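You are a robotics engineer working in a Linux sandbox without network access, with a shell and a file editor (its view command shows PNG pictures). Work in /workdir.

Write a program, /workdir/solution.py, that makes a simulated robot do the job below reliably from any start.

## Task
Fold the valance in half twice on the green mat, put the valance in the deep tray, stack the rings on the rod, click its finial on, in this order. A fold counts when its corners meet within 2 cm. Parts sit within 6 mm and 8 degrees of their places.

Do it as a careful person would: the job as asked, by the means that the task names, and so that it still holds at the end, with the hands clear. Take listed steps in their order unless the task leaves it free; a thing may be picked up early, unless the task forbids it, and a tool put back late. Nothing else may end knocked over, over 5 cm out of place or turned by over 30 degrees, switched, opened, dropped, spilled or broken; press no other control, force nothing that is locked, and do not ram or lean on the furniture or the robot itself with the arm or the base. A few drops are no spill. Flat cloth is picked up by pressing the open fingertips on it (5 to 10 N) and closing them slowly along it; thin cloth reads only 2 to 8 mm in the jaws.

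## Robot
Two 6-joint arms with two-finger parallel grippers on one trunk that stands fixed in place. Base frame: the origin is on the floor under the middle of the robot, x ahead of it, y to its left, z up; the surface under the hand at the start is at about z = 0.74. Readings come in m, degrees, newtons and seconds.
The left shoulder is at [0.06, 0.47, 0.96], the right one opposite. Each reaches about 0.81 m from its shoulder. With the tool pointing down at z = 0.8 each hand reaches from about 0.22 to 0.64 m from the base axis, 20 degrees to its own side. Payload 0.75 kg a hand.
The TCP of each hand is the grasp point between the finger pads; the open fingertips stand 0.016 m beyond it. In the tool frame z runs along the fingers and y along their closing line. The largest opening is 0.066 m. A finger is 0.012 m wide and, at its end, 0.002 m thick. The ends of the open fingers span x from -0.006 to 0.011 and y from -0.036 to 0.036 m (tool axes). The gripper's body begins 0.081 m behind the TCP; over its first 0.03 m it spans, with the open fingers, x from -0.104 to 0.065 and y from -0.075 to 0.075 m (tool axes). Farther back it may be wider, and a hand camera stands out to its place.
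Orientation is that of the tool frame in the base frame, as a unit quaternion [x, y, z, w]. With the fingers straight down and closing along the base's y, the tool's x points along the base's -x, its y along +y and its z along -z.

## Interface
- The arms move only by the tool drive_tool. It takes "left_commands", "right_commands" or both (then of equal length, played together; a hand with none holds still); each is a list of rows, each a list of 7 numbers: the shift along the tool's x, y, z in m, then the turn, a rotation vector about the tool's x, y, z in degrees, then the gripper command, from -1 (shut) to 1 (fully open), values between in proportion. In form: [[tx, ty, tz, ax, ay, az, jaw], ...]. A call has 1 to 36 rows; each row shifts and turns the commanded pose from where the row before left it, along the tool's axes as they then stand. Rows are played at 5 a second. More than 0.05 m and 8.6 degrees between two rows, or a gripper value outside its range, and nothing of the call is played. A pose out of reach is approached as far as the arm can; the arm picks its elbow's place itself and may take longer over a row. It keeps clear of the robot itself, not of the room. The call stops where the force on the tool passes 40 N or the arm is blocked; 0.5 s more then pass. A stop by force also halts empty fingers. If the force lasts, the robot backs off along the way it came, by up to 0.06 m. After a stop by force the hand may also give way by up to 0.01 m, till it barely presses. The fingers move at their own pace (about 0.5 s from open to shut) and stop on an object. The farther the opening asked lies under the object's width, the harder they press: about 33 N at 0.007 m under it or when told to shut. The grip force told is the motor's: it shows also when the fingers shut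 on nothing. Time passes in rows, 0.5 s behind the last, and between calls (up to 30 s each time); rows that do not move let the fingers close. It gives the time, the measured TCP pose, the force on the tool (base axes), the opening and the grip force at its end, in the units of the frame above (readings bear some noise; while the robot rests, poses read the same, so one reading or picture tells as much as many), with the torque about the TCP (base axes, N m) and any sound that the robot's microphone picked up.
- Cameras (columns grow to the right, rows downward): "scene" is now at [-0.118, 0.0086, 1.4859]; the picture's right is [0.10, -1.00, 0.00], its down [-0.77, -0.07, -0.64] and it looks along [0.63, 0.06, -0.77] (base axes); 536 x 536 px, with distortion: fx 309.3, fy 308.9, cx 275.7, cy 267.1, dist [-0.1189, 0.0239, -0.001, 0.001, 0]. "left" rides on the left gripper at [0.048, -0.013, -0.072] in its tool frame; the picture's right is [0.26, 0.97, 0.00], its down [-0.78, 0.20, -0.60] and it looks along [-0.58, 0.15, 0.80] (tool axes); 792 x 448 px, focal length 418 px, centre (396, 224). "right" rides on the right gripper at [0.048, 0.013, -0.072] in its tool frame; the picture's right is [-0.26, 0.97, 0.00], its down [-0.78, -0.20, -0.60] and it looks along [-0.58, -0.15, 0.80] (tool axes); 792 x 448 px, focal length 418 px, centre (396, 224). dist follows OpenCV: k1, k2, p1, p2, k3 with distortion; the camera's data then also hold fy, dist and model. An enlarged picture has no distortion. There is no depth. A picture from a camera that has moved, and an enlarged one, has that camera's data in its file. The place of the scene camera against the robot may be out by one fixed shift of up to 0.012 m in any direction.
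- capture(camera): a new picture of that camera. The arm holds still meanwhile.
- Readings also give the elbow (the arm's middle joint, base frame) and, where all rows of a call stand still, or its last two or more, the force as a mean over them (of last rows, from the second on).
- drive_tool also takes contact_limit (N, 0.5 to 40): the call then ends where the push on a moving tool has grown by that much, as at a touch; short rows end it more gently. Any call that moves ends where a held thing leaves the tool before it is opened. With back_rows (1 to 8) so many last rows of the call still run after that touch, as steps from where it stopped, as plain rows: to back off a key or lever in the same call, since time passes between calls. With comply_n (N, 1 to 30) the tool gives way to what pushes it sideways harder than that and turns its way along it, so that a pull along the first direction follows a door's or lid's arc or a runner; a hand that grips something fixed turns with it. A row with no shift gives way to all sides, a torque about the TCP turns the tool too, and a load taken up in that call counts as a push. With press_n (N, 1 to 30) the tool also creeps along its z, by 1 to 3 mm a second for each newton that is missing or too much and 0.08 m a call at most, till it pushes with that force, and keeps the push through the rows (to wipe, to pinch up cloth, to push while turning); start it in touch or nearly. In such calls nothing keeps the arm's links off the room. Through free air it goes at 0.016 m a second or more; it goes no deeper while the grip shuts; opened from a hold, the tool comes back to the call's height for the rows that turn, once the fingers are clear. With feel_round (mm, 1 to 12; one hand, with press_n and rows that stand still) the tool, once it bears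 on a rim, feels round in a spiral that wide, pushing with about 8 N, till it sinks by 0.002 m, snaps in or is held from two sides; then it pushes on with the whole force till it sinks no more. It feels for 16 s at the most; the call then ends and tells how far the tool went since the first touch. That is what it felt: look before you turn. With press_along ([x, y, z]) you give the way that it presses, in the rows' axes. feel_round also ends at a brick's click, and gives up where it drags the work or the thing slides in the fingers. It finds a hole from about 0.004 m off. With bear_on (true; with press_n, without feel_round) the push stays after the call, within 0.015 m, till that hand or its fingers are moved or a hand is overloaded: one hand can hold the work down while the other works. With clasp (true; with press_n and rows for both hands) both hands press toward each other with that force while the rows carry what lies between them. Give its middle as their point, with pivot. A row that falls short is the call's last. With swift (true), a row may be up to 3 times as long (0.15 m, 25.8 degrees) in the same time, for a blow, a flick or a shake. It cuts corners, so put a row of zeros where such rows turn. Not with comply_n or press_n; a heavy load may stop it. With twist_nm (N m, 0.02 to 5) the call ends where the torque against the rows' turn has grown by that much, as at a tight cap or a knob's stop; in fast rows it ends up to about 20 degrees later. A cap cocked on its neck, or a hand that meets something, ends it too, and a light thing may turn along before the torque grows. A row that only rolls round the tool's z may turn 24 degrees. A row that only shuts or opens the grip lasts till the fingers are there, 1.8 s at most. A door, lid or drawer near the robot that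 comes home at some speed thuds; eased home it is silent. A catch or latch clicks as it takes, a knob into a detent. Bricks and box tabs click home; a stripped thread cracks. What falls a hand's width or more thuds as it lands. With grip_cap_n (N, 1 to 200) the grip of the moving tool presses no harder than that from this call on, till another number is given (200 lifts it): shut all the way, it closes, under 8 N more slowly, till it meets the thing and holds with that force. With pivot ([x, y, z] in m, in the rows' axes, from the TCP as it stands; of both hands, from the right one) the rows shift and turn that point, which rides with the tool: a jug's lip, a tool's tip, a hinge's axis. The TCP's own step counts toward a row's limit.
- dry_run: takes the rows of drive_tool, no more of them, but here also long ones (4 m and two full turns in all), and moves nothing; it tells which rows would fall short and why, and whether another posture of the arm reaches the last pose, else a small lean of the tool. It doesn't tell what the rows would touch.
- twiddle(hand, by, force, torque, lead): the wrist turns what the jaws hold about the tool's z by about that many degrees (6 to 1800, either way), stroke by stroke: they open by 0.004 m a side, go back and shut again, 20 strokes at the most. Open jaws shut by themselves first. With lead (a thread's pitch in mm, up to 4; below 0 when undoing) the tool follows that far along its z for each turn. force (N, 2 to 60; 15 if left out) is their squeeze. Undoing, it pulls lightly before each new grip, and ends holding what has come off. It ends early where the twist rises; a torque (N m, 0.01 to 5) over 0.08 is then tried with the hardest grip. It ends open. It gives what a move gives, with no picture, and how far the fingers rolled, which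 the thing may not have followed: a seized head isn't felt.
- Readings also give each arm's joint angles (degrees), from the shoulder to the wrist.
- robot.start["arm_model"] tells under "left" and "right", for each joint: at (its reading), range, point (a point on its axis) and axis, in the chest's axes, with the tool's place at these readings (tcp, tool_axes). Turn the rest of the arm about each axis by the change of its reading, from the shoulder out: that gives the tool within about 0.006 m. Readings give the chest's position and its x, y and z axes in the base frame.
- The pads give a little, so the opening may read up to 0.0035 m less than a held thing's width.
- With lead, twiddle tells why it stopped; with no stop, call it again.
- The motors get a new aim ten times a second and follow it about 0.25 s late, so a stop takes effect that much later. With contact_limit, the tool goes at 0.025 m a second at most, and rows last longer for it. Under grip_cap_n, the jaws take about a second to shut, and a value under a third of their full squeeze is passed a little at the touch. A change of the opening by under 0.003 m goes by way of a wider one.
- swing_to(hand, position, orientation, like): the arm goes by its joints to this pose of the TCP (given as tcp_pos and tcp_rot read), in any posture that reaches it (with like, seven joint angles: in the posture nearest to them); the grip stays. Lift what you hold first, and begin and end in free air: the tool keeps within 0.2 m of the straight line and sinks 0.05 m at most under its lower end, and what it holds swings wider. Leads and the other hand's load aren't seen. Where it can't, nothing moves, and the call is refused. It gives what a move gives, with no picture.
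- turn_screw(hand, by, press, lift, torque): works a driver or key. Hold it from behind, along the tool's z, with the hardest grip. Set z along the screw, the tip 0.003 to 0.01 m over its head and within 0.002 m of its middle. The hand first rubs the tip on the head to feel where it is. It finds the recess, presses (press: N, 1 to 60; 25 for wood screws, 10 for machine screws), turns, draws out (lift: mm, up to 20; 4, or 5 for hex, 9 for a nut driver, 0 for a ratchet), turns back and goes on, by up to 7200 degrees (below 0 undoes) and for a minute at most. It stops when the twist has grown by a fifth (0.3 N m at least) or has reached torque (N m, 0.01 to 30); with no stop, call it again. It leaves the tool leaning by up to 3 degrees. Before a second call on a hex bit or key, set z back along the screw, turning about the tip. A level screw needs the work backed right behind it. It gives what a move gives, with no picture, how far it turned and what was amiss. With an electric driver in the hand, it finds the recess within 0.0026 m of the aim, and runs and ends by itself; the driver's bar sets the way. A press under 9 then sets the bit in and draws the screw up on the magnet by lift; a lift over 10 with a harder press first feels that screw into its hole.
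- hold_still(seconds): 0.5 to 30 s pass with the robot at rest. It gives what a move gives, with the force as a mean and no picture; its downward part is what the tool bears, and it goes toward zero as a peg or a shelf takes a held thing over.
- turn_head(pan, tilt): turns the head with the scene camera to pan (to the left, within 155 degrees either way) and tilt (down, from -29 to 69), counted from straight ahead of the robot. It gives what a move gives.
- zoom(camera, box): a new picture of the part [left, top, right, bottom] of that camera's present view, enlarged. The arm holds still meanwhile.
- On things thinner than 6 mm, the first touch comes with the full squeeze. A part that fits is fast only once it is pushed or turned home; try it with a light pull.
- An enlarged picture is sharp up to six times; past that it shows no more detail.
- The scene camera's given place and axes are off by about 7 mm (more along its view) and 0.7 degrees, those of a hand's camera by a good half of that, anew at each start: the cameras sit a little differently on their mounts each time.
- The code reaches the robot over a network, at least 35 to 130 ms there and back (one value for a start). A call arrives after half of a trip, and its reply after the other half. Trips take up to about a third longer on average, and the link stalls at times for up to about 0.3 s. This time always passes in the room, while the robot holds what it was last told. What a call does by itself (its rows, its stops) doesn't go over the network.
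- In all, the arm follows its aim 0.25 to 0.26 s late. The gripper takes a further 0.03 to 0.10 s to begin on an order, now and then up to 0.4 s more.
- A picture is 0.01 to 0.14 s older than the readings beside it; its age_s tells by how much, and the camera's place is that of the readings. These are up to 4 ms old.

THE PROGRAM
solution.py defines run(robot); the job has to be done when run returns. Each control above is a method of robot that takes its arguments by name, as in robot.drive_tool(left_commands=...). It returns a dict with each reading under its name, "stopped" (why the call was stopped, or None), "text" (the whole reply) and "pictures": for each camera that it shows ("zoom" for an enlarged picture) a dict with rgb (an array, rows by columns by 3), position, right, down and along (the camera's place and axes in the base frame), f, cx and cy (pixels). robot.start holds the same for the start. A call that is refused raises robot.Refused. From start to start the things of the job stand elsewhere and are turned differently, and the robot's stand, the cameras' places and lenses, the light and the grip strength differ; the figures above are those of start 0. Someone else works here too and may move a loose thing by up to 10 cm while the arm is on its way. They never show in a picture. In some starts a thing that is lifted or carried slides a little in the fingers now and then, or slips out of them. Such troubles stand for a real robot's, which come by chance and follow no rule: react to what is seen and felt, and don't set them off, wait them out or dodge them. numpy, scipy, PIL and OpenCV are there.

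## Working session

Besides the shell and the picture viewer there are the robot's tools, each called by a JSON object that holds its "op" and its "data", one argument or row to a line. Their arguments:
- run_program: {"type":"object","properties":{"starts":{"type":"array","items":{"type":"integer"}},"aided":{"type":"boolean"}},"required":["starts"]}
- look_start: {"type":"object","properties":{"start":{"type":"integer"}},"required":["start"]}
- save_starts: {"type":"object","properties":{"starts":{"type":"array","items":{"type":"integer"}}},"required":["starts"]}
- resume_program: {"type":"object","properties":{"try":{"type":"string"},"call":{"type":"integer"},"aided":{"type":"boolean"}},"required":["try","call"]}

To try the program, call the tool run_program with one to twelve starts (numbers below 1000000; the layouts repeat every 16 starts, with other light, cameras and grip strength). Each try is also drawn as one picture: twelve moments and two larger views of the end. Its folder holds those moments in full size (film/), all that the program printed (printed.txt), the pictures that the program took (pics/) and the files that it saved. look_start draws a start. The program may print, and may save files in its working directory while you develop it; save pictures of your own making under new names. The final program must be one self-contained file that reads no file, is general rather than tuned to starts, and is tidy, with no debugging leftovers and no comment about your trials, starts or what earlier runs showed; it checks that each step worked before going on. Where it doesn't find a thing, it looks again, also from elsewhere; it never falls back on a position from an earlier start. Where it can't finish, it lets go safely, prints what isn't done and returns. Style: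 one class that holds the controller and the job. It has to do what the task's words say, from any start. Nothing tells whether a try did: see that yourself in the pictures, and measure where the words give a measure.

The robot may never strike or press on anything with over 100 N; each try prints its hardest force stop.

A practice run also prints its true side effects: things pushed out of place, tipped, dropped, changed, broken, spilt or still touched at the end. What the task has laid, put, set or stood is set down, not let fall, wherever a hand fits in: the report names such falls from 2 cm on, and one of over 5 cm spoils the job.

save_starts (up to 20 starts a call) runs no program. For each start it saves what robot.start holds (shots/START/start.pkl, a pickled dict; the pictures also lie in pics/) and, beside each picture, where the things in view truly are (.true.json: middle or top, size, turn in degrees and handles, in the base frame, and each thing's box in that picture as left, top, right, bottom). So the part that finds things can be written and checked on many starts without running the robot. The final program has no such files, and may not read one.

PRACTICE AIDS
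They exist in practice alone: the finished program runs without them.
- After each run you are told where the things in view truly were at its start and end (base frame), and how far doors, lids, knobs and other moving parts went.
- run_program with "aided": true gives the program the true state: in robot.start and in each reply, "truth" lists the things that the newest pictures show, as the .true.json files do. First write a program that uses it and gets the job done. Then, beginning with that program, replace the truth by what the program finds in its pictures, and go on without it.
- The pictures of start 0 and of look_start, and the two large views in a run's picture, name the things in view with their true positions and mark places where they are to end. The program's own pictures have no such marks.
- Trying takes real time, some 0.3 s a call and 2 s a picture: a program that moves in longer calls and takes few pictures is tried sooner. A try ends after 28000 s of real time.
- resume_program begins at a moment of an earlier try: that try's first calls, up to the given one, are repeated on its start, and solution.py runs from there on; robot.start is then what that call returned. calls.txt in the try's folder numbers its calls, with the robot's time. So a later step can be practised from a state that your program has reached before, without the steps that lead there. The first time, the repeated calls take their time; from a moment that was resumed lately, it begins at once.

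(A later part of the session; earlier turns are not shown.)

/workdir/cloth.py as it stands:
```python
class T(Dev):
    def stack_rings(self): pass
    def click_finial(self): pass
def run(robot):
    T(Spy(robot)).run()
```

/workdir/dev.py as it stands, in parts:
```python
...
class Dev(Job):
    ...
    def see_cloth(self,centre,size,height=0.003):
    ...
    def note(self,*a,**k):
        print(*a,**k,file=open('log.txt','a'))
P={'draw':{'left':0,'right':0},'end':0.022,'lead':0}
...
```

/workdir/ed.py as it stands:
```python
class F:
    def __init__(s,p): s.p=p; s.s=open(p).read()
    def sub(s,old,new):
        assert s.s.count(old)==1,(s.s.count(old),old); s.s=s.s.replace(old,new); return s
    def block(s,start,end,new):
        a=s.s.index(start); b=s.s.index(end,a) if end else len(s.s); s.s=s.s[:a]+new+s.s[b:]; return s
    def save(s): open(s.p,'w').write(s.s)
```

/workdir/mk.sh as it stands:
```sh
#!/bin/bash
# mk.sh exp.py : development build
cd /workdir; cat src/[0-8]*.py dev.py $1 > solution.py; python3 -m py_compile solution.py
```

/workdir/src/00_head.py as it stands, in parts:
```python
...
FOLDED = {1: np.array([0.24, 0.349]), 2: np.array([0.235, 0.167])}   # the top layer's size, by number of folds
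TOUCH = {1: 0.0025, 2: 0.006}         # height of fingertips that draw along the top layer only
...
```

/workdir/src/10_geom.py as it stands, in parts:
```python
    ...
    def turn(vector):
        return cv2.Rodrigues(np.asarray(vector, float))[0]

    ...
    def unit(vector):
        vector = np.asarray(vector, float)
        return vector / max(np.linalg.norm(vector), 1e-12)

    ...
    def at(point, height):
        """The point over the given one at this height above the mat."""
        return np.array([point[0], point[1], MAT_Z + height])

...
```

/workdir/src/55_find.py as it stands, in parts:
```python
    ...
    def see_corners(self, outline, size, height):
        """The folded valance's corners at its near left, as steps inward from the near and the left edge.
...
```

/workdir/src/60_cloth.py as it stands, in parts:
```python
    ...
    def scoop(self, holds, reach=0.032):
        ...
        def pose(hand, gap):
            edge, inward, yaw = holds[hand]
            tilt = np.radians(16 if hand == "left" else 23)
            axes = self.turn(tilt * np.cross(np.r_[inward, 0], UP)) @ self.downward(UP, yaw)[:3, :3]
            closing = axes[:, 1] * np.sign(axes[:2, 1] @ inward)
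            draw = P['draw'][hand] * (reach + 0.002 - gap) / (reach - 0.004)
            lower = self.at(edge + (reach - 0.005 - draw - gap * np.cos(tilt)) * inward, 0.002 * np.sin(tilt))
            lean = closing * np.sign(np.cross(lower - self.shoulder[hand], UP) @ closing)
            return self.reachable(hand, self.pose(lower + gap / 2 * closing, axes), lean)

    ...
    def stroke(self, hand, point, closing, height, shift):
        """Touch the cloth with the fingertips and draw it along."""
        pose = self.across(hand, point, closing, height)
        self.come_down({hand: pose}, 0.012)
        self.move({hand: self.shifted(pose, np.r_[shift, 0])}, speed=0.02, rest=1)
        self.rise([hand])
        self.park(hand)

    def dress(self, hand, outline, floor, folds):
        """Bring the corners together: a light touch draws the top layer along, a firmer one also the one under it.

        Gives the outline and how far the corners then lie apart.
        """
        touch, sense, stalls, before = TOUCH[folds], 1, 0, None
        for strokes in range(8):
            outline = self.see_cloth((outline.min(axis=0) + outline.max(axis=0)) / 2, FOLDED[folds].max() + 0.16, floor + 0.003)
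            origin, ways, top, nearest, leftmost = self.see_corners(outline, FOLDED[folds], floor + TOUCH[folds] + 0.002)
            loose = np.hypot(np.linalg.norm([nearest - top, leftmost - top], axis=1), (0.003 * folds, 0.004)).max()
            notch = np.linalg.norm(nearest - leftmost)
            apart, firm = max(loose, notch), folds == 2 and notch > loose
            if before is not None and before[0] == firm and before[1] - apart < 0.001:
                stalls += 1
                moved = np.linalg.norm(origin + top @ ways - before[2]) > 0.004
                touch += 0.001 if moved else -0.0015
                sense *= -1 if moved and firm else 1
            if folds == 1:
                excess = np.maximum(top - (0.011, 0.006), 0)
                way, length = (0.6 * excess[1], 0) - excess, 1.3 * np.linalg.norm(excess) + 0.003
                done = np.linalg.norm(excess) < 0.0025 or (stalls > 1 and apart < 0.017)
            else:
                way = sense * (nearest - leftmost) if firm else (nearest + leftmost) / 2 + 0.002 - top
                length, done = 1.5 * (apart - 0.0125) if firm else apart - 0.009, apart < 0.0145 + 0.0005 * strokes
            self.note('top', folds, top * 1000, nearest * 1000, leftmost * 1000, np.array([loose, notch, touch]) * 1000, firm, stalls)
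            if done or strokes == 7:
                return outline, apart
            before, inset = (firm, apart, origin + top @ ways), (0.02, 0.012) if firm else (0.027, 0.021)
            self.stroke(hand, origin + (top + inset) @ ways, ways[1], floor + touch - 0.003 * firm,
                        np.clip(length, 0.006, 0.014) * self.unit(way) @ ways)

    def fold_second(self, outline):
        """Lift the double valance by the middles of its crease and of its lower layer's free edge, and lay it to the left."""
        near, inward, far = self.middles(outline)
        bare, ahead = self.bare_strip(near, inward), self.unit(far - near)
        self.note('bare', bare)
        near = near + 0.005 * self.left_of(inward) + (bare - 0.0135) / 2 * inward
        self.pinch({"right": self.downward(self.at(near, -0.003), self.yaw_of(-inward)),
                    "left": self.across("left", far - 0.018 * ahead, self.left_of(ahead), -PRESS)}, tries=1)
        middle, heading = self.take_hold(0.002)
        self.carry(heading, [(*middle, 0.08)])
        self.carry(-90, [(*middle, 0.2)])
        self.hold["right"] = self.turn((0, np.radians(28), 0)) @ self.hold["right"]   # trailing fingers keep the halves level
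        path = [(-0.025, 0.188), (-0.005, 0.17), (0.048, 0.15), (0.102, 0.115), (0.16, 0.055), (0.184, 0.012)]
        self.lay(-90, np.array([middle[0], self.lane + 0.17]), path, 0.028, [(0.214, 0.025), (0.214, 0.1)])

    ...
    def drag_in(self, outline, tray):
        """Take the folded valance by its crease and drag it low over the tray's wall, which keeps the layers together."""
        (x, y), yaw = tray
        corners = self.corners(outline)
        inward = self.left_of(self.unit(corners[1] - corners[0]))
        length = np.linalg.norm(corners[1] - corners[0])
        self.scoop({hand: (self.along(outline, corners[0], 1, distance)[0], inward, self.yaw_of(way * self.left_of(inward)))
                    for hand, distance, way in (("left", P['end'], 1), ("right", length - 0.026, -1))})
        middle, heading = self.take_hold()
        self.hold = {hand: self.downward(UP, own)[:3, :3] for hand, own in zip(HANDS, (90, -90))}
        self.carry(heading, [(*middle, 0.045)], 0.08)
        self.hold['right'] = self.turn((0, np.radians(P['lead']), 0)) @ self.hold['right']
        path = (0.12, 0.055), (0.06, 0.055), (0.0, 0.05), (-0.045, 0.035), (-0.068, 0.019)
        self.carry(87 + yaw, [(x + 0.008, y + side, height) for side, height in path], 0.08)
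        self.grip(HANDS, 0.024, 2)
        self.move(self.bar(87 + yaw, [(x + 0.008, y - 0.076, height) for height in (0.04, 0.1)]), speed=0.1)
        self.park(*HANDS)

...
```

```bash
cd /workdir; for s in 424 425 426 428 429 430 431 432 433 434 435; do echo $s $(grep -A1 '^bare' runs/099_start$s/log.txt | sed 's/#.* t=[0-9]* //' | cut -c1-110 | tr '\n' ' ') $(grep -m1 'TRUTH f2' runs/099_start$s/log.txt | cut -c10-78); done; python3 - <<'EOF'
import glob,pickle,cv2,numpy as np,re
ims=[]
for s in (425,426,428,431,433):
    L=[l for l in open(f'/workdir/runs/099_start{s}/log.txt') if l.startswith('TRUTH')]
    i=[k for k,l in enumerate(L) if 'TRUTH f2' in l][0]
    f=sorted(glob.glob(f'/workdir/runs/099_start{s}/s*_cloth.png'))[i+1]
    im=cv2.imread(f); ims.append(cv2.resize(im[330:,60:440],None,fx=1,fy=1))
cv2.imwrite('/workdir/v/t.png',np.hstack(ims))
EOF
```

```text
424 bare 0.013 pinched [('r', [271.0, 78.0, 1.0], 6.5, 2.6, 9.1), ('l', [495.0, 36.0, 3.0], 4.8, 2.6, 8.7)] [[274, 175, 1], [280, 180, 4], [273, 185, 5], [290, 182, 15]] top 0.7
425 bare 0.013 pinched [('r', [263.0, 43.0, -1.0], 4.1, 2.4, 9.0), ('l', [488.0, 29.0, 3.0], 4.8, 2.1, 9.9)] [[262, 169, 1], [271, 180, 4], [269, 184, 6], [281, 181, 14]] top 0.7
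426 bare 0.01 pinched [('r', [265.0, 68.0, 2.0], 6.4, 2.4, 9.1), ('l', [493.0, 47.0, 3.0], 4.6, 4.4, 8.9)] [[267, 178, 3], [276, 194, 4], [271, 198, 6], [277, 194, 8]] top 0.76
428 bare 0.013 pinched [('r', [266.0, 46.0, 0.0], 5.2, 2.5, 9.0), ('l', [493.0, 30.0, 2.0], 5.8, 2.3, 8.0)] [[267, 170, 1], [277, 181, 3], [271, 186, 5], [284, 182, 11]] top 0.7
429 bare 0.012 pinched [('r', [262.0, 44.0, 1.0], 7.5, 2.6, 8.4), ('l', [490.0, 33.0, 2.0], 3.9, 2.2, 8.2)] [[265, 180, 1], [273, 183, 4], [269, 188, 6], [281, 185, 10]] top 0.7
430 bare 0.011 pinched [('r', [263.0, 49.0, 2.0], 8.2, 2.6, 8.8), ('l', [492.0, 32.0, 3.0], 4.6, 2.3, 8.3)] [[266, 177, 1], [272, 182, 3], [269, 186, 5], [278, 181, 13]] top 0.7
431 bare 0.012 pinched [('r', [267.0, 62.0, 1.0], 3.8, 2.4, 8.6), ('l', [494.0, 33.0, 2.0], 3.0, 3.8, 7.7)] [[269, 174, 1], [278, 182, 3], [272, 185, 4], [282, 183, 12]] top 0.7
432 bare 0.012 pinched [('r', [262.0, 43.0, 1.0], 9.2, 2.5, 8.2), ('l', [490.0, 30.0, 2.0], 2.8, 2.2, 8.1)] [[267, 174, 1], [270, 178, 3], [269, 184, 6], [278, 180, 10]] top 0.7
433 bare 0.011 pinched [('r', [262.0, 45.0, 1.0], 9.2, 2.4, 8.8), ('l', [489.0, 31.0, 3.0], 3.3, 2.2, 6.0)] [[264, 178, 1], [271, 181, 4], [270, 184, 6], [278, 179, 13]] top 0.7
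434 bare 0.012 pinched [('r', [265.0, 46.0, 0.0], 6.4, 2.5, 8.7), ('l', [492.0, 31.0, 2.0], 3.9, 2.3, 7.6)] [[264, 175, 1], [273, 178, 3], [269, 183, 5], [281, 182, 11]] top 0.7
435 bare 0.013 pinched [('r', [266.0, 45.0, 0.0], 4.8, 2.5, 9.4), ('l', [494.0, 31.0, 3.0], 2.9, 2.2, 7.4)] [[266, 176, 1], [274, 181, 2], [273, 187, 4], [285, 183, 12]] top 0.7
```

View /workdir/v/t.png

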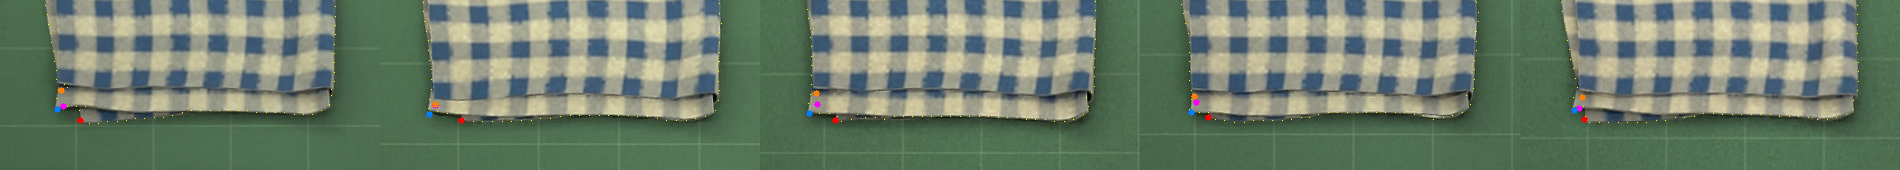

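```bash
cd /workdir; for s in 424 431 426 428 433; do echo $s; grep -E '^(top 1|TRUTH f1)' runs/099_start$s/log.txt | sed -E 's/ top 0.*//; s/TRUTH f1//' | paste - - | cut -c1-170; done
```

```text
424
 [[273, -156, 1], [274, -139, 1], [273, 216, 1], [270, 196, 4]]	 [[273, -156, 1], [274, -139, 1], [273, 216, 1], [270, 196, 4]]
top 1 [-1. 18.] [1.9 0. ] [ 1.9 -1. ] [19.6  1.   2.5] False 0	 [[272, -155, 2], [274, -138, 1], [274, 217, 1], [271, 198, 4]]
top 1 [-1.  18.1] [1.  0.1] [ 1.  -0.9] [19.6  1.   1. ] False 1	 [[266, -145, 2], [268, -129, 1], [282, 226, 1], [279, 207, 4]]
top 1 [-0.9 19.1] [ 2.2 -0.7] [ 1.1 -0.8] [20.4  1.   2. ] False 2	 [[260, -135, 1], [263, -118, 1], [289, 235, 1], [286, 216, 5]]
top 1 [-0.9 19.1] [1.6 0.4] [ 1.4 -0.8] [20.4  1.2  3. ] False 3	 [[253, -123, 2], [257, -107, 1], [301, 245, 1], [297, 227, 5]]
top 1 [-0.9 19.1] [1.  0.5] [ 0.7 -0.8] [20.3  1.3  4. ] False 4	 [[253, -122, 2], [257, -107, 1], [301, 245, 1], [298, 228, 5]]
top 1 [ 0.9 16.9] [1.7 0.7] [ 1.4 -0.5] [17.9  1.3  4. ] False 4	 [[249, -112, 4], [257, -107, 1], [301, 245, 1], [306, 235, 6]]
top 1 [7.5 7.6] [ 1.  -0.4] [-0.1 -0.5] [11.8  1.1  4. ] False 4	
431
 [[271, -154, 1], [273, -138, 1], [277, 217, 1], [271, 198, 4]]	 [[271, -154, 1], [273, -138, 1], [277, 217, 1], [271, 198, 4]]
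top 1 [-1. 19.] [ 1.  18.1] [ 4.9 -1. ] [21.2 19.4  2.5] False 0	 [[266, -147, 1], [269, -131, 1], [283, 224, 1], [277, 205, 4]]
top 1 [-0. 18.] [4.4 0.1] [ 4.4 -0.9] [19.8  1.1  2.5] False 0	 [[261, -138, 1], [264, -122, 1], [289, 232, 1], [283, 214, 4]]
top 1 [-0. 18.] [3.8 0.2] [ 3.7 -0.9] [19.7  1.1  3.5] False 1	 [[261, -138, 1], [264, -122, 1], [289, 232, 1], [283, 214, 4]]
top 1 [-0.1 17. ] [3.8 1.3] [ 3.6 -0.8] [18.6  2.1  3.5] False 1	 [[260, -136, 1], [264, -122, 1], [289, 232, 1], [285, 215, 4]]
top 1 [-1.1 17.1] [2.8 1.3] [ 2.6 -0.8] [18.7  2.1  2. ] False 2	 [[255, -126, 2], [264, -122, 1], [290, 232, 1], [292, 224, 5]]
top 1 [5.5 7.7] [1.9 1.3] [ 1.7 -0.8] [10.1  2.1  2. ] False 2	
426
 [[270, -135, 1], [271, -122, 1], [281, 232, 1], [273, 214, 4]]	 [[270, -135, 1], [271, -122, 1], [281, 232, 1], [273, 214, 4]]
top 1 [-0. 17.] [ 1.  16.1] [ 6.8 -1. ] [19.6 18.   2.5] False 0	 [[266, -129, 1], [268, -117, 1], [285, 237, 1], [279, 223, 4]]
top 1 [-0.2 15. ] [ 1.  14.3] [ 5.5 -0.9] [17.4 15.9  2.5] False 0	 [[260, -118, 1], [266, -114, 1], [287, 240, 1], [285, 233, 4]]
top 1 [1.5 7.9] [3.3 1.2] [ 3.1 -0.9] [9.8 2.1 2.5] False 0	
428
 [[270, -151, 4], [273, -140, 1], [274, 214, 1], [272, 199, 4]]	 [[270, -151, 4], [273, -140, 1], [274, 214, 1], [272, 199, 4]]
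top 1 [ 1. 14.] [ 2.3 -1. ] [ 1.3 -1. ] [15.5  1.   2.5] False 0	 [[267, -145, 5], [271, -136, 1], [278, 219, 1], [277, 206, 5]]
top 1 [ 3. 10.] [1.  0.1] [ 1. -1.] [11.8  1.   2.5] False 0	 [[267, -144, 5], [271, -136, 1], [277, 219, 1], [279, 207, 5]]
top 1 [5. 9.] [ 1.9 -0.9] [ 0.9 -0.9] [11.5  1.   1. ] False 1	 [[265, -142, 5], [271, -135, 1], [279, 221, 1], [281, 209, 5]]
top 1 [ 4.6 10.7] [1.9 0.1] [ 1.8 -1. ] [12.7  1.  -0.5] False 2	
433
 [[269, -151, 2], [272, -140, 1], [275, 214, 1], [270, 200, 6]]	 [[269, -151, 2], [272, -140, 1], [275, 214, 1], [270, 200, 6]]
top 1 [ 0.3 12.1] [ 4.2 -0. ] [ 4.2 -1. ] [14.2  1.   2.5] False 0	 [[267, -147, 4], [271, -139, 1], [277, 216, 1], [274, 205, 6]]
top 1 [-1. 10.] [ 1.9 -1. ] [ 0.9 -1. ] [11.8  1.   2.5] False 0	 [[265, -143, 4], [269, -137, 1], [279, 218, 1], [276, 208, 6]]
top 1 [-0.  8.] [1.8 0.1] [ 1.8 -1. ] [10.   1.   2.5] False 0	
```

```bash
cd /workdir; python3 - <<'EOF'
from ed import F
f=F('src/60_cloth.py')
s=open('src/60_cloth.py').read()
a=s.index("    def dress(self"); b=s.index("    def fold_second(self")
new='''    def dress(self, hand, outline, floor, folds):
        """Draw the top layer's corner toward the others by light strokes.  Gives the outline and how far the corners lie apart."""
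        touch, stalls, before = TOUCH[folds], 0, None
        for strokes in range(8):
            outline = self.see_cloth((outline.min(axis=0) + outline.max(axis=0)) / 2, FOLDED[folds].max() + 0.16, floor + 0.003)
            origin, ways, top, nearest, leftmost = self.see_corners(outline, FOLDED[folds], floor + TOUCH[folds] + 0.002)
            loose = np.hypot(np.linalg.norm([nearest - top, leftmost - top], axis=1), (0.003 * folds, 0.004)).max()
            apart = max(loose, np.linalg.norm(nearest - leftmost))
            if before is not None and before[0] - loose < 0.001:
                stalls += 1
                touch += 0.001 if np.linalg.norm(origin + top @ ways - before[1]) > 0.004 else -0.0015
            if folds == 1:
                excess = np.maximum(top - (0.011, 0.008), 0)
                way, length = (0.6 * excess[1], 0) - excess, 1.3 * np.linalg.norm(excess) + 0.003
                done = np.linalg.norm(excess) < 0.0028 or (stalls > 1 and apart < 0.017)
            else:
                way = (nearest + leftmost) / 2 + (0.002, 0) - top
                length = min(loose - 0.009, np.linalg.norm(way))
                done = loose < 0.015 + 0.0007 * strokes or length < 0.004
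            self.note('top', folds, top * 1000, nearest * 1000, leftmost * 1000, np.array([loose, np.linalg.norm(nearest - leftmost), touch]) * 1000, False, stalls)
            if done or strokes == 7:
                return outline, apart
            before = loose, origin + top @ ways
            self.stroke(hand, origin + (top + (0.027, 0.021)) @ ways, ways[1], floor + touch,
                        np.clip(length, 0.006, 0.014) * self.unit(way) @ ways)

'''
s=s[:a]+new+s[b:]
s=s.replace("""            draw = P['draw'][hand] * (reach + 0.002 - gap) / (reach - 0.004)
            lower = self.at(edge + (reach - 0.005 - draw - gap * np.cos(tilt)) * inward, 0.002 * np.sin(tilt))""",
"""            lower = self.at(edge + (reach - 0.002 - 0.09 * gap - gap * np.cos(tilt)) * inward, 0.002 * np.sin(tilt))""")
s=s.replace("P['end']","0.032").replace("""        self.hold['right'] = self.turn((0, np.radians(P['lead']), 0)) @ self.hold['right']
""","")
open('src/60_cloth.py','w').write(s)
EOF
sed -i "s/^P={.*/P={}/" dev.py; grep -n "def scoop" -A22 src/60_cloth.py | sed -n 2,14p; cat seq.py | head -30
```

```text
44-        """Slide one finger under a folded edge while the other comes over it; holds are (edge, way inward, yaw)."""
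45-        def pose(hand, gap):
46-            edge, inward, yaw = holds[hand]
47-            tilt = np.radians(16 if hand == "left" else 23)
48-            axes = self.turn(tilt * np.cross(np.r_[inward, 0], UP)) @ self.downward(UP, yaw)[:3, :3]
49-            closing = axes[:, 1] * np.sign(axes[:2, 1] @ inward)
50-            lower = self.at(edge + (reach - 0.002 - 0.09 * gap - gap * np.cos(tilt)) * inward, 0.002 * np.sin(tilt))
51-            lean = closing * np.sign(np.cross(lower - self.shoulder[hand], UP) @ closing)
52-            return self.reachable(hand, self.pose(lower + gap / 2 * closing, axes), lean)
53-
54-        gaps = np.linspace(reach + 0.002, 0.006, 8)
55-        self.come_down({hand: pose(hand, gaps[0]) for hand in holds}, gaps[0])
56-        if not self.play({hand: [(pose(hand, gap), gap) for gap in gaps[1:]] for hand in holds}):
import glob,sys,re,ast,numpy as np
for run in sum((sorted(glob.glob(f'/workdir/runs/{a}*'),key=lambda r:int(r.split('start')[-1])) for a in sys.argv[1:]),[]):
    L=open(run+'/log.txt').read().split('\n'); out=[run.split('/')[-1].replace('start','')]; last=None; fin={}
    for l in L:
        if l.startswith('variant'): out.append(re.sub(r"[{}' ]|0\.0+(?=[1-9])",'',l[8:]))
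        if l.startswith('scooped'): out.append('sc'+'/'.join(re.findall(r'\], \S+, (\S+),',l)))
        if l.startswith('bare'): out.append('b'+l[9:])
        if l.startswith(('FAILED','DONE','SLIP')): out.append(l)
        m=re.match(r'TRUTH (\w+) (\[\[.*\]\]) top (\S+) open (\S+) gaps (.*)',l)
        if m and m[1] in('open','f1','f2','in'):
            c=np.array(ast.literal_eval(m[2])); g=ast.literal_eval(m[5])
            if m[1]!=last: out.append('| '+m[1]); last=m[1]
            out.append(m[4] if m[1]=='open' else max(g[:2]) if m[1]=='f1' else f"{max(g)}{['AB','CD','AC','AD','BC','BD'][int(np.argmax(g))]}")
    p=open(run+'/printed.txt').read()
    if 'Traceback' in p: out.append(p.strip().split('\n')[-1])
    if 'OUT OF REACH' in p: out.append('OOR')
    print(*out)
```

```bash
cd /workdir; sed -i "s/out.append('b'+l\[9:\])/out.append('b%.0f'%(1000*float(l[5:])))/" seq.py; ./mk.sh cloth.py
```

```text
(no output)
```

{"op": "run_program", "data": {
  "starts": [436,437,438,439,440,441,442,443,444,445,446,447],
  "aided": true
}}

```text
start 436: the program ran to its end; ended at 264 s after 155 calls; force stops 0; side effects: none; picture: runs/109_start436/film.png
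truly, at the start (base frame, m): valance middle [0.434, 0.012, 0.746], its own corners [[0.379, -0.011, 0.742], [0.331, -0.234, 0.745], [0.425, 0.038, 0.754], [0.553, 0.255, 0.742]], 60% lying open; green mat top [0.612, 0.019, 0.74], turned -90.0 degrees; order tray top [0.416, -0.393, 0.745], turned -90.0 degrees; curtain ring rod middle [0.509, 0.308, 0.785], turned -93.0 degrees; curtain ring middle [0.266, 0.476, 0.745], turned 109.0 degrees; curtain ring middle [0.514, 0.399, 0.745], turned -169.0 degrees; curtain ring middle [0.595, 0.374, 0.745], turned -69.0 degrees; curtain ring middle [0.309, 0.332, 0.75], turned -82.0 degrees; curtain ring middle [0.349, 0.44, 0.745], turned 33.0 degrees; ball finial middle [0.426, 0.484, 0.755], turned 74.0 degrees; curtain ring tray middle [0.319, 0.312, 0.744], turned -89.0 degrees; deep tray middle [0.416, -0.393, 0.755], turned -90.0 degrees
truly, at the end (base frame, m): valance middle [0.418, -0.401, 0.749], its own corners [[0.304, -0.312, 0.746], [0.306, -0.323, 0.75], [0.303, -0.314, 0.752], [0.306, -0.323, 0.754]], 25% lying open; green mat top [0.612, 0.019, 0.74], turned -90.0 degrees; order tray top [0.417, -0.393, 0.745], turned -90.0 degrees; curtain ring rod middle [0.509, 0.308, 0.785], turned -93.0 degrees; curtain ring middle [0.266, 0.476, 0.745], turned 109.0 degrees; curtain ring middle [0.514, 0.399, 0.745], turned -169.0 degrees; curtain ring middle [0.595, 0.374, 0.745], turned -69.0 degrees; curtain ring middle [0.309, 0.332, 0.75], turned -82.0 degrees; curtain ring middle [0.349, 0.44, 0.745], turned 33.0 degrees; ball finial middle [0.426, 0.484, 0.755], turned 74.0 degrees; curtain ring tray middle [0.319, 0.312, 0.744], turned -89.0 degrees; deep tray middle [0.417, -0.393, 0.755], turned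 -90.0 degrees; bobbin case middle [0.35, -0.62, 0.747], turned -90.0 degrees; hem guide middle [0.275, -0.664, 0.748], turned -90.0 degrees; bobbin cover middle [0.445, -0.625, 0.758], turned -90.0 degrees; wound bobbin middle [0.35, -0.69, 0.746], turned -90.0 degrees

start 437: the program ran to its end; ended at 75 s after 50 calls; force stops 0; side effects: none; picture: runs/109_start437/film.png
truly, at the start (base frame, m): valance middle [0.434, 0.011, 0.746], its own corners [[0.379, -0.011, 0.742], [0.331, -0.235, 0.745], [0.425, 0.037, 0.754], [0.553, 0.255, 0.742]], 60% lying open; green mat top [0.612, 0.019, 0.74], turned -90.0 degrees; order tray top [0.449, -0.38, 0.745], turned -82.0 degrees; curtain ring rod middle [0.546, 0.359, 0.785], turned -87.0 degrees; curtain ring middle [0.371, 0.455, 0.745], turned -77.0 degrees; curtain ring middle [0.284, 0.34, 0.75], turned -44.0 degrees; curtain ring middle [0.39, 0.335, 0.75], turned -100.0 degrees; curtain ring middle [0.304, 0.263, 0.75], turned -14.0 degrees; curtain ring middle [0.316, 0.565, 0.745], turned -18.0 degrees; ball finial middle [0.418, 0.263, 0.76], turned -94.0 degrees; curtain ring tray middle [0.349, 0.303, 0.744], turned -94.0 degrees; deep tray middle [0.449, -0.38, 0.755], turned -82.0 degrees
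truly, at the end (base frame, m): valance middle [0.438, 0.095, 0.75], its own corners [[0.398, 0.008, 0.747], [0.356, 0.024, 0.746], [0.612, 0.181, 0.741], [0.553, 0.255, 0.742]], 29% lying open; green mat top [0.612, 0.019, 0.74], turned -90.0 degrees; order tray top [0.449, -0.38, 0.745], turned -82.0 degrees; curtain ring rod middle [0.546, 0.359, 0.785], turned -87.0 degrees; curtain ring middle [0.371, 0.455, 0.745], turned -77.0 degrees; curtain ring middle [0.284, 0.34, 0.75], turned -44.0 degrees; curtain ring middle [0.39, 0.335, 0.75], turned -100.0 degrees; curtain ring middle [0.304, 0.263, 0.75], turned -14.0 degrees; curtain ring middle [0.316, 0.565, 0.745], turned -18.0 degrees; ball finial middle [0.418, 0.263, 0.76], turned -94.0 degrees; curtain ring tray middle [0.349, 0.303, 0.744], turned -94.0 degrees; deep tray middle [0.449, -0.38, 0.755], turned -82.0 degrees
OUT OF REACH 38
OUT OF REACH 41
OUT OF REACH 42
Not done: fold the valance twice, put the valance in the deep tray, stack the rings on the rod, click the finial on (it found no way there; nothing moved).

start 438: the program ran to its end; ended at 237 s after 144 calls; force stops 0; side effects: none; picture: runs/109_start438/film.png
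truly, at the start (base frame, m): valance middle [0.484, 0.111, 0.746], its own corners [[0.429, 0.089, 0.742], [0.381, -0.135, 0.745], [0.475, 0.137, 0.754], [0.603, 0.355, 0.742]], 60% lying open; green mat top [0.662, 0.119, 0.74], turned -90.0 degrees; order tray top [0.496, -0.274, 0.745], turned -95.0 degrees; curtain ring rod middle [0.617, 0.416, 0.785], turned -116.0 degrees; curtain ring middle [0.311, 0.45, 0.75], turned -90.0 degrees; curtain ring middle [0.484, 0.541, 0.745], turned -103.0 degrees; curtain ring middle [0.311, 0.38, 0.75], turned -69.0 degrees; curtain ring middle [0.364, 0.548, 0.745], turned -85.0 degrees; curtain ring middle [0.575, 0.513, 0.745], turned 91.0 degrees; ball finial middle [0.436, 0.362, 0.76], turned -115.0 degrees; curtain ring tray middle [0.38, 0.414, 0.744], turned -90.0 degrees; deep tray middle [0.496, -0.274, 0.755], turned -95.0 degrees
truly, at the end (base frame, m): valance middle [0.501, -0.287, 0.75], its own corners [[0.386, -0.2, 0.746], [0.394, -0.2, 0.748], [0.387, -0.193, 0.75], [0.398, -0.198, 0.755]], 25% lying open; green mat top [0.662, 0.119, 0.74], turned -90.0 degrees; order tray top [0.503, -0.275, 0.745], turned -95.0 degrees; curtain ring rod middle [0.617, 0.416, 0.785], turned -116.0 degrees; curtain ring middle [0.311, 0.45, 0.75], turned -90.0 degrees; curtain ring middle [0.484, 0.541, 0.745], turned -103.0 degrees; curtain ring middle [0.311, 0.38, 0.75], turned -69.0 degrees; curtain ring middle [0.364, 0.548, 0.745], turned -85.0 degrees; curtain ring middle [0.575, 0.513, 0.745], turned 91.0 degrees; ball finial middle [0.436, 0.362, 0.76], turned -115.0 degrees; curtain ring tray middle [0.38, 0.414, 0.744], turned -90.0 degrees; hem guide middle [0.325, -0.564, 0.748], turned -90.0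 degrees; bobbin case middle [0.4, -0.52, 0.747], turned -90.0 degrees; wound bobbin middle [0.4, -0.59, 0.746], turned -90.0 degrees; guide thumb nut middle [0.32, -0.655, 0.745], turned -90.0 degrees; bobbin cover middle [0.495, -0.525, 0.758], turned -90.0 degrees

start 439: the program ran to its end; ended at 240 s after 126 calls; force stops 0; side effects: none; picture: runs/109_start439/film.png
truly, at the start (base frame, m): valance middle [0.484, 0.061, 0.746], its own corners [[0.429, 0.039, 0.742], [0.381, -0.185, 0.745], [0.475, 0.087, 0.754], [0.603, 0.305, 0.742]], 60% lying open; green mat top [0.662, 0.069, 0.74], turned -90.0 degrees; curtain ring rod middle [0.572, 0.378, 0.785], turned -83.0 degrees; curtain ring middle [0.331, 0.412, 0.75], turned -101.0 degrees; curtain ring middle [0.531, 0.566, 0.745], turned -132.0 degrees; curtain ring middle [0.535, 0.462, 0.745], turned -94.0 degrees; curtain ring middle [0.406, 0.329, 0.75], turned 119.0 degrees; curtain ring middle [0.435, 0.403, 0.75], turned 25.0 degrees; ball finial middle [0.68, 0.358, 0.755], turned -26.0 degrees; curtain ring tray middle [0.381, 0.369, 0.744], turned -101.0 degrees; deep tray middle [0.481, -0.342, 0.755], turned -92.0 degrees
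truly, at the end (base frame, m): valance middle [0.48, -0.341, 0.749], its own corners [[0.36, -0.261, 0.746], [0.368, -0.258, 0.748], [0.371, -0.247, 0.747], [0.37, -0.262, 0.754]], 26% lying open; green mat top [0.662, 0.069, 0.74], turned -90.0 degrees; order tray top [0.48, -0.344, 0.745], turned -92.0 degrees; curtain ring rod middle [0.572, 0.378, 0.785], turned -83.0 degrees; curtain ring middle [0.331, 0.412, 0.75], turned -101.0 degrees; curtain ring middle [0.531, 0.566, 0.745], turned -132.0 degrees; curtain ring middle [0.535, 0.462, 0.745], turned -94.0 degrees; curtain ring middle [0.406, 0.329, 0.75], turned 119.0 degrees; curtain ring middle [0.435, 0.403, 0.75], turned 25.0 degrees; ball finial middle [0.68, 0.358, 0.755], turned -26.0 degrees; curtain ring tray middle [0.381, 0.369, 0.744], turned -101.0 degrees; hem guide middle [0.325, -0.614, 0.748], turned -90.0 degrees; bobbin case middle [0.4, -0.57, 0.747], turned -90.0 degrees; deep tray middle [0.48, -0.344, 0.755], turned -92.0 degrees; wound bobbin middle [0.4, -0.64, 0.746], turned -90.0 degrees; bobbin cover middle [0.495, -0.575, 0.758], turned -90.0 degrees
OUT OF REACH 74

start 440: the program ran to its end; ended at 278 s after 155 calls; force stops 0; side effects: none; picture: runs/109_start440/film.png
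truly, at the start (base frame, m): valance middle [0.434, 0.011, 0.746], its own corners [[0.379, -0.011, 0.742], [0.331, -0.235, 0.745], [0.425, 0.037, 0.754], [0.553, 0.255, 0.742]], 60% lying open; green mat top [0.612, 0.019, 0.74], turned -90.0 degrees; order tray top [0.408, -0.383, 0.745], turned -94.0 degrees; curtain ring rod middle [0.54, 0.323, 0.785], turned 154.0 degrees; curtain ring middle [0.257, 0.482, 0.745], turned 117.0 degrees; curtain ring middle [0.287, 0.323, 0.75], turned -134.0 degrees; curtain ring middle [0.357, 0.378, 0.75], turned -92.0 degrees; curtain ring middle [0.295, 0.394, 0.75], turned -119.0 degrees; curtain ring middle [0.587, 0.468, 0.745], turned -23.0 degrees; ball finial middle [0.404, 0.302, 0.76], turned -78.0 degrees; curtain ring tray middle [0.354, 0.343, 0.744], turned -92.0 degrees; deep tray middle [0.408, -0.383, 0.755], turned -94.0 degrees
truly, at the end (base frame, m): valance middle [0.412, -0.388, 0.749], its own corners [[0.307, -0.287, 0.746], [0.306, -0.303, 0.75], [0.301, -0.293, 0.752], [0.307, -0.3, 0.756]], 26% lying open; green mat top [0.612, 0.019, 0.74], turned -90.0 degrees; order tray top [0.409, -0.385, 0.745], turned -94.0 degrees; curtain ring rod middle [0.54, 0.323, 0.785], turned 154.0 degrees; curtain ring middle [0.257, 0.482, 0.745], turned 117.0 degrees; curtain ring middle [0.287, 0.323, 0.75], turned -134.0 degrees; curtain ring middle [0.357, 0.378, 0.75], turned -92.0 degrees; curtain ring middle [0.295, 0.394, 0.75], turned -119.0 degrees; curtain ring middle [0.587, 0.468, 0.745], turned -23.0 degrees; ball finial middle [0.404, 0.302, 0.76], turned -78.0 degrees; curtain ring tray middle [0.354, 0.343, 0.744], turned -92.0 degrees; deep tray middle [0.409, -0.385, 0.755], turned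 -94.0 degrees; bobbin case middle [0.35, -0.62, 0.747], turned -90.0 degrees; hem guide middle [0.275, -0.664, 0.748], turned -90.0 degrees; bobbin cover middle [0.445, -0.625, 0.758], turned -90.0 degrees; wound bobbin middle [0.35, -0.69, 0.746], turned -90.0 degrees

start 441: the program ran to its end; ended at 213 s after 117 calls; force stops 0; side effects: none; picture: runs/109_start441/film.png
truly, at the start (base frame, m): valance middle [0.434, 0.011, 0.746], its own corners [[0.379, -0.011, 0.742], [0.331, -0.235, 0.745], [0.425, 0.037, 0.754], [0.553, 0.255, 0.742]], 60% lying open; green mat top [0.612, 0.019, 0.74], turned -90.0 degrees; order tray top [0.433, -0.38, 0.745], turned -98.0 degrees; curtain ring rod middle [0.514, 0.314, 0.785], turned -89.0 degrees; curtain ring middle [0.412, 0.452, 0.745], turned -120.0 degrees; curtain ring middle [0.328, 0.283, 0.75], turned 123.0 degrees; curtain ring middle [0.358, 0.569, 0.745], turned 171.0 degrees; curtain ring middle [0.52, 0.408, 0.745], turned -6.0 degrees; curtain ring middle [0.613, 0.26, 0.745], turned -108.0 degrees; ball finial middle [0.257, 0.308, 0.76], turned -91.0 degrees; curtain ring tray middle [0.341, 0.322, 0.744], turned -94.0 degrees
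truly, at the end (base frame, m): valance middle [0.43, -0.377, 0.749], its own corners [[0.32, -0.284, 0.746], [0.33, -0.282, 0.748], [0.331, -0.273, 0.749], [0.328, -0.288, 0.752]], 27% lying open; green mat top [0.612, 0.019, 0.74], turned -90.0 degrees; order tray top [0.43, -0.379, 0.745], turned -98.0 degrees; curtain ring rod middle [0.514, 0.314, 0.785], turned -89.0 degrees; curtain ring middle [0.412, 0.452, 0.745], turned -120.0 degrees; curtain ring middle [0.328, 0.283, 0.75], turned 123.0 degrees; curtain ring middle [0.358, 0.569, 0.745], turned 171.0 degrees; curtain ring middle [0.52, 0.408, 0.745], turned -6.0 degrees; curtain ring middle [0.613, 0.26, 0.745], turned -108.0 degrees; ball finial middle [0.257, 0.308, 0.76], turned -91.0 degrees; curtain ring tray middle [0.341, 0.322, 0.744], turned -94.0 degrees; deep tray middle [0.43, -0.379, 0.755], turned -98.0 degrees; bobbin case middle [0.35, -0.62, 0.747], turned -90.0 degrees; hem guide middle [0.275, -0.664, 0.748], turned -90.0 degrees; bobbin cover middle [0.445, -0.625, 0.758], turned -90.0 degrees; wound bobbin middle [0.35, -0.69, 0.746], turned -90.0 degrees

start 442: the program ran to its end; ended at 166 s after 97 calls; force stops 0; side effects: none; picture: runs/109_start442/film.png
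truly, at the start (base frame, m): valance middle [0.434, 0.111, 0.746], its own corners [[0.379, 0.089, 0.742], [0.331, -0.135, 0.745], [0.425, 0.137, 0.754], [0.553, 0.355, 0.742]], 60% lying open; green mat top [0.612, 0.119, 0.74], turned -90.0 degrees; order tray top [0.423, -0.28, 0.745], turned -83.0 degrees; curtain ring rod middle [0.515, 0.41, 0.785], turned -90.0 degrees; curtain ring middle [0.393, 0.452, 0.75], turned -167.0 degrees; curtain ring middle [0.272, 0.369, 0.75], turned -84.0 degrees; curtain ring middle [0.336, 0.447, 0.75], turned -84.0 degrees; curtain ring middle [0.271, 0.567, 0.745], turned 139.0 degrees; curtain ring middle [0.544, 0.495, 0.745], turned -46.0 degrees; ball finial middle [0.446, 0.615, 0.755], turned -19.0 degrees; curtain ring tray middle [0.338, 0.412, 0.744], turned -84.0 degrees; deep tray middle [0.423, -0.28, 0.755], turned -83.0 degrees
truly, at the end (base frame, m): valance middle [0.494, 0.212, 0.761], its own corners [[0.384, 0.18, 0.744], [0.385, 0.191, 0.742], [0.394, 0.193, 0.741], [0.395, 0.206, 0.741]], 15% lying open; green mat top [0.612, 0.119, 0.74], turned -90.0 degrees; order tray top [0.423, -0.28, 0.745], turned -83.0 degrees; curtain ring rod middle [0.515, 0.41, 0.785], turned -90.0 degrees; curtain ring middle [0.393, 0.452, 0.75], turned -167.0 degrees; curtain ring middle [0.272, 0.369, 0.75], turned -84.0 degrees; curtain ring middle [0.336, 0.447, 0.75], turned -84.0 degrees; curtain ring middle [0.271, 0.567, 0.745], turned 139.0 degrees; curtain ring middle [0.544, 0.495, 0.745], turned -46.0 degrees; ball finial middle [0.446, 0.615, 0.755], turned -19.0 degrees; curtain ring tray middle [0.338, 0.412, 0.744], turned -84.0 degrees; hem guide middle [0.275, -0.564, 0.748], turned -90.0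 degrees; bobbin case middle [0.35, -0.52, 0.747], turned -90.0 degrees; wound bobbin middle [0.35, -0.59, 0.746], turned -90.0 degrees; bobbin cover middle [0.445, -0.525, 0.758], turned -90.0 degrees; guide thumb nut middle [0.27, -0.655, 0.745], turned -90.0 degrees
OUT OF REACH 74
OUT OF REACH 77
OUT OF REACH 78
OUT OF REACH 84
OUT OF REACH 87
OUT OF REACH 88
Not done: fold the valance twice, put the valance in the deep tray, stack the rings on the rod, click the finial on (it found no way there; nothing moved).

start 443: the program ran to its end; ended at 206 s after 117 calls; force stops 0; side effects: none; picture: runs/109_start443/film.png
truly, at the start (base frame, m): valance middle [0.434, 0.012, 0.746], its own corners [[0.379, -0.011, 0.742], [0.331, -0.234, 0.745], [0.425, 0.038, 0.754], [0.553, 0.255, 0.742]], 60% lying open; green mat top [0.612, 0.019, 0.74], turned -90.0 degrees; order tray top [0.429, -0.372, 0.745], turned -94.0 degrees; curtain ring rod middle [0.569, 0.324, 0.785], turned 2.0 degrees; curtain ring middle [0.308, 0.503, 0.745], turned 86.0 degrees; curtain ring middle [0.259, 0.285, 0.75], turned -83.0 degrees; curtain ring middle [0.252, 0.367, 0.75], turned 97.0 degrees; curtain ring middle [0.482, 0.349, 0.745], turned 53.0 degrees; curtain ring middle [0.546, 0.499, 0.745], turned -42.0 degrees; ball finial middle [0.325, 0.295, 0.76], turned -115.0 degrees; curtain ring tray middle [0.324, 0.329, 0.744], turned -83.0 degrees; deep tray middle [0.429, -0.372, 0.755], turned -94.0 degrees
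truly, at the end (base frame, m): valance middle [0.432, -0.374, 0.749], its own corners [[0.323, -0.277, 0.746], [0.333, -0.275, 0.749], [0.335, -0.27, 0.751], [0.333, -0.28, 0.753]], 26% lying open; green mat top [0.612, 0.019, 0.74], turned -90.0 degrees; order tray top [0.426, -0.373, 0.745], turned -94.0 degrees; curtain ring rod middle [0.569, 0.324, 0.785], turned 2.0 degrees; curtain ring middle [0.308, 0.503, 0.745], turned 86.0 degrees; curtain ring middle [0.259, 0.285, 0.75], turned -83.0 degrees; curtain ring middle [0.252, 0.367, 0.75], turned 97.0 degrees; curtain ring middle [0.482, 0.349, 0.745], turned 53.0 degrees; curtain ring middle [0.546, 0.499, 0.745], turned -42.0 degrees; ball finial middle [0.325, 0.295, 0.76], turned -115.0 degrees; curtain ring tray middle [0.324, 0.329, 0.744], turned -83.0 degrees; deep tray middle [0.426, -0.373, 0.755], turned -94.0 degrees; bobbin case middle [0.35, -0.62, 0.747], turned -90.0 degrees; hem guide middle [0.275, -0.664, 0.748], turned -90.0 degrees; bobbin cover middle [0.445, -0.625, 0.758], turned -90.0 degrees; wound bobbin middle [0.35, -0.69, 0.746], turned -90.0 degrees

start 444: the program ran to its end; ended at 247 s after 145 calls; force stops 0; side effects: none; picture: runs/109_start444/film.png
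truly, at the start (base frame, m): valance middle [0.434, 0.011, 0.746], its own corners [[0.379, -0.011, 0.742], [0.331, -0.235, 0.745], [0.425, 0.037, 0.754], [0.553, 0.255, 0.742]], 60% lying open; green mat top [0.612, 0.019, 0.74], turned -90.0 degrees; order tray top [0.443, -0.374, 0.745], turned -93.0 degrees; curtain ring rod middle [0.564, 0.403, 0.785], turned -23.0 degrees; curtain ring middle [0.34, 0.377, 0.75], turned -72.0 degrees; curtain ring middle [0.371, 0.544, 0.745], turned -168.0 degrees; curtain ring middle [0.493, 0.271, 0.745], turned -88.0 degrees; curtain ring middle [0.276, 0.366, 0.75], turned 33.0 degrees; curtain ring middle [0.32, 0.465, 0.745], turned 135.0 degrees; ball finial middle [0.408, 0.304, 0.76], turned -81.0 degrees; curtain ring tray middle [0.331, 0.327, 0.744], turned -81.0 degrees; deep tray middle [0.443, -0.374, 0.755], turned -93.0 degrees
truly, at the end (base frame, m): valance middle [0.436, -0.376, 0.749], its own corners [[0.321, -0.285, 0.746], [0.322, -0.301, 0.75], [0.32, -0.291, 0.751], [0.323, -0.298, 0.756]], 26% lying open; green mat top [0.612, 0.019, 0.74], turned -90.0 degrees; order tray top [0.439, -0.375, 0.745], turned -93.0 degrees; curtain ring rod middle [0.564, 0.403, 0.785], turned -23.0 degrees; curtain ring middle [0.34, 0.377, 0.75], turned -72.0 degrees; curtain ring middle [0.371, 0.544, 0.745], turned -168.0 degrees; curtain ring middle [0.493, 0.271, 0.745], turned -88.0 degrees; curtain ring middle [0.276, 0.366, 0.75], turned 33.0 degrees; curtain ring middle [0.32, 0.465, 0.745], turned 135.0 degrees; ball finial middle [0.408, 0.304, 0.76], turned -81.0 degrees; curtain ring tray middle [0.331, 0.327, 0.744], turned -81.0 degrees; deep tray middle [0.439, -0.375, 0.755], turned -93.0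 degrees; bobbin case middle [0.35, -0.62, 0.747], turned -90.0 degrees; hem guide middle [0.275, -0.664, 0.748], turned -90.0 degrees; bobbin cover middle [0.445, -0.625, 0.758], turned -90.0 degrees; wound bobbin middle [0.35, -0.69, 0.746], turned -90.0 degrees

start 445: the program ran to its end; ended at 238 s after 120 calls; force stops 0; side effects: none; picture: runs/109_start445/film.png
truly, at the start (base frame, m): valance middle [0.433, 0.112, 0.746], its own corners [[0.379, 0.089, 0.742], [0.331, -0.134, 0.745], [0.425, 0.138, 0.754], [0.553, 0.355, 0.742]], 60% lying open; green mat top [0.612, 0.119, 0.74], turned -90.0 degrees; order tray top [0.385, -0.279, 0.745], turned -94.0 degrees; curtain ring rod middle [0.517, 0.483, 0.785], turned -1.0 degrees; curtain ring middle [0.392, 0.601, 0.745], turned 141.0 degrees; curtain ring middle [0.273, 0.375, 0.75], turned -85.0 degrees; curtain ring middle [0.422, 0.373, 0.75], turned 163.0 degrees; curtain ring middle [0.622, 0.488, 0.745], turned -118.0 degrees; curtain ring middle [0.531, 0.392, 0.745], turned -131.0 degrees; ball finial middle [0.282, 0.553, 0.755], turned -98.0 degrees; curtain ring tray middle [0.34, 0.416, 0.744], turned -85.0 degrees; deep tray middle [0.385, -0.279, 0.755], turned -94.0 degrees
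truly, at the end (base frame, m): valance middle [0.388, -0.294, 0.749], its own corners [[0.276, -0.207, 0.746], [0.284, -0.202, 0.749], [0.281, -0.194, 0.751], [0.288, -0.205, 0.754]], 26% lying open; green mat top [0.612, 0.119, 0.74], turned -90.0 degrees; order tray top [0.389, -0.287, 0.745], turned -94.0 degrees; curtain ring rod middle [0.517, 0.483, 0.785], turned -1.0 degrees; curtain ring middle [0.392, 0.601, 0.745], turned 141.0 degrees; curtain ring middle [0.273, 0.375, 0.75], turned -85.0 degrees; curtain ring middle [0.422, 0.373, 0.75], turned 163.0 degrees; curtain ring middle [0.622, 0.488, 0.745], turned -118.0 degrees; curtain ring middle [0.531, 0.392, 0.745], turned -131.0 degrees; ball finial middle [0.282, 0.553, 0.755], turned -98.0 degrees; hem guide middle [0.275, -0.564, 0.748], turned -90.0 degrees; curtain ring tray middle [0.34, 0.416, 0.744], turned -85.0 degrees; bobbin case middle [0.35, -0.52, 0.747], turned -90.0 degrees; wound bobbin middle [0.35, -0.59, 0.746], turned -90.0 degrees; deep tray middle [0.389, -0.287, 0.755], turned -94.0 degrees; bobbin cover middle [0.445, -0.525, 0.758], turned -90.0 degrees

start 446: the program ran to its end; ended at 199 s after 113 calls; force stops 0; side effects: none; picture: runs/109_start446/film.png
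truly, at the start (base frame, m): valance middle [0.434, 0.011, 0.746], its own corners [[0.379, -0.011, 0.742], [0.331, -0.235, 0.745], [0.425, 0.037, 0.754], [0.553, 0.255, 0.742]], 60% lying open; green mat top [0.612, 0.019, 0.74], turned -90.0 degrees; order tray top [0.446, -0.391, 0.745], turned -81.0 degrees; curtain ring rod middle [0.626, 0.327, 0.785], turned -22.0 degrees; curtain ring middle [0.261, 0.346, 0.75], turned -89.0 degrees; curtain ring middle [0.406, 0.343, 0.75], turned 44.0 degrees; curtain ring middle [0.512, 0.278, 0.745], turned -179.0 degrees; curtain ring middle [0.495, 0.364, 0.745], turned 14.0 degrees; curtain ring middle [0.397, 0.484, 0.745], turned -44.0 degrees; ball finial middle [0.253, 0.275, 0.76], turned 163.0 degrees; curtain ring tray middle [0.331, 0.313, 0.744], turned -89.0 degrees; deep tray middle [0.446, -0.391, 0.755], turned -81.0 degrees
truly, at the end (base frame, m): valance middle [0.44, -0.404, 0.749], its own corners [[0.304, -0.359, 0.746], [0.311, -0.356, 0.748], [0.307, -0.348, 0.75], [0.312, -0.359, 0.753]], 26% lying open; green mat top [0.612, 0.019, 0.74], turned -90.0 degrees; order tray top [0.445, -0.394, 0.745], turned -82.0 degrees; curtain ring rod middle [0.626, 0.327, 0.785], turned -22.0 degrees; curtain ring middle [0.261, 0.346, 0.75], turned -89.0 degrees; curtain ring middle [0.406, 0.343, 0.75], turned 44.0 degrees; curtain ring middle [0.512, 0.278, 0.745], turned -179.0 degrees; curtain ring middle [0.495, 0.364, 0.745], turned 14.0 degrees; curtain ring middle [0.397, 0.484, 0.745], turned -44.0 degrees; ball finial middle [0.253, 0.275, 0.76], turned 163.0 degrees; curtain ring tray middle [0.331, 0.313, 0.744], turned -89.0 degrees; bobbin case middle [0.35, -0.62, 0.747], turned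 -90.0 degrees; deep tray middle [0.445, -0.394, 0.755], turned -82.0 degrees; hem guide middle [0.275, -0.664, 0.748], turned -90.0 degrees; bobbin cover middle [0.445, -0.625, 0.758], turned -90.0 degrees; wound bobbin middle [0.35, -0.69, 0.746], turned -90.0 degrees
Not done: the corners of the valance lie 2.4 cm apart in the tray.

start 447: the program ran to its end; ended at 228 s after 124 calls; force stops 0; side effects: none; picture: runs/109_start447/film.png
truly, at the start (base frame, m): valance middle [0.415, 0.013, 0.746], its own corners [[0.36, -0.01, 0.742], [0.313, -0.233, 0.745], [0.407, 0.04, 0.755], [0.532, 0.258, 0.742]], 60% lying open; green mat top [0.612, 0.019, 0.74], turned -90.0 degrees; order tray top [0.387, -0.39, 0.745], turned -88.0 degrees; curtain ring rod middle [0.521, 0.306, 0.785], turned -87.0 degrees; curtain ring middle [0.317, 0.298, 0.75], turned -21.0 degrees; curtain ring middle [0.247, 0.295, 0.75], turned -88.0 degrees; curtain ring middle [0.382, 0.31, 0.75], turned -12.0 degrees; curtain ring middle [0.48, 0.386, 0.745], turned -173.0 degrees; curtain ring middle [0.613, 0.345, 0.745], turned 119.0 degrees; ball finial middle [0.379, 0.487, 0.755], turned -105.0 degrees; curtain ring tray middle [0.315, 0.333, 0.744], turned -88.0 degrees; deep tray middle [0.387, -0.39, 0.755], turned -88.0 degrees
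truly, at the end (base frame, m): valance middle [0.389, -0.401, 0.751], its own corners [[0.274, -0.33, 0.746], [0.265, -0.334, 0.749], [0.262, -0.326, 0.751], [0.28, -0.327, 0.757]], 26% lying open; green mat top [0.612, 0.019, 0.74], turned -90.0 degrees; order tray top [0.385, -0.397, 0.745], turned -89.0 degrees; curtain ring rod middle [0.521, 0.306, 0.785], turned -87.0 degrees; curtain ring middle [0.317, 0.298, 0.75], turned -21.0 degrees; curtain ring middle [0.247, 0.295, 0.75], turned -88.0 degrees; curtain ring middle [0.382, 0.31, 0.75], turned -12.0 degrees; curtain ring middle [0.48, 0.386, 0.745], turned -173.0 degrees; curtain ring middle [0.613, 0.345, 0.745], turned 119.0 degrees; ball finial middle [0.379, 0.487, 0.755], turned -105.0 degrees; curtain ring tray middle [0.315, 0.333, 0.744], turned -88.0 degrees; deep tray middle [0.385, -0.397, 0.755], turned -89.0 degrees; bobbin case middle [0.35, -0.62, 0.747], turned -90.0 degrees; hem guide middle [0.275, -0.664, 0.748], turned -90.0 degrees; bobbin cover middle [0.445, -0.625, 0.758], turned -90.0 degrees; wound bobbin middle [0.35, -0.69, 0.746], turned -90.0 degrees
```

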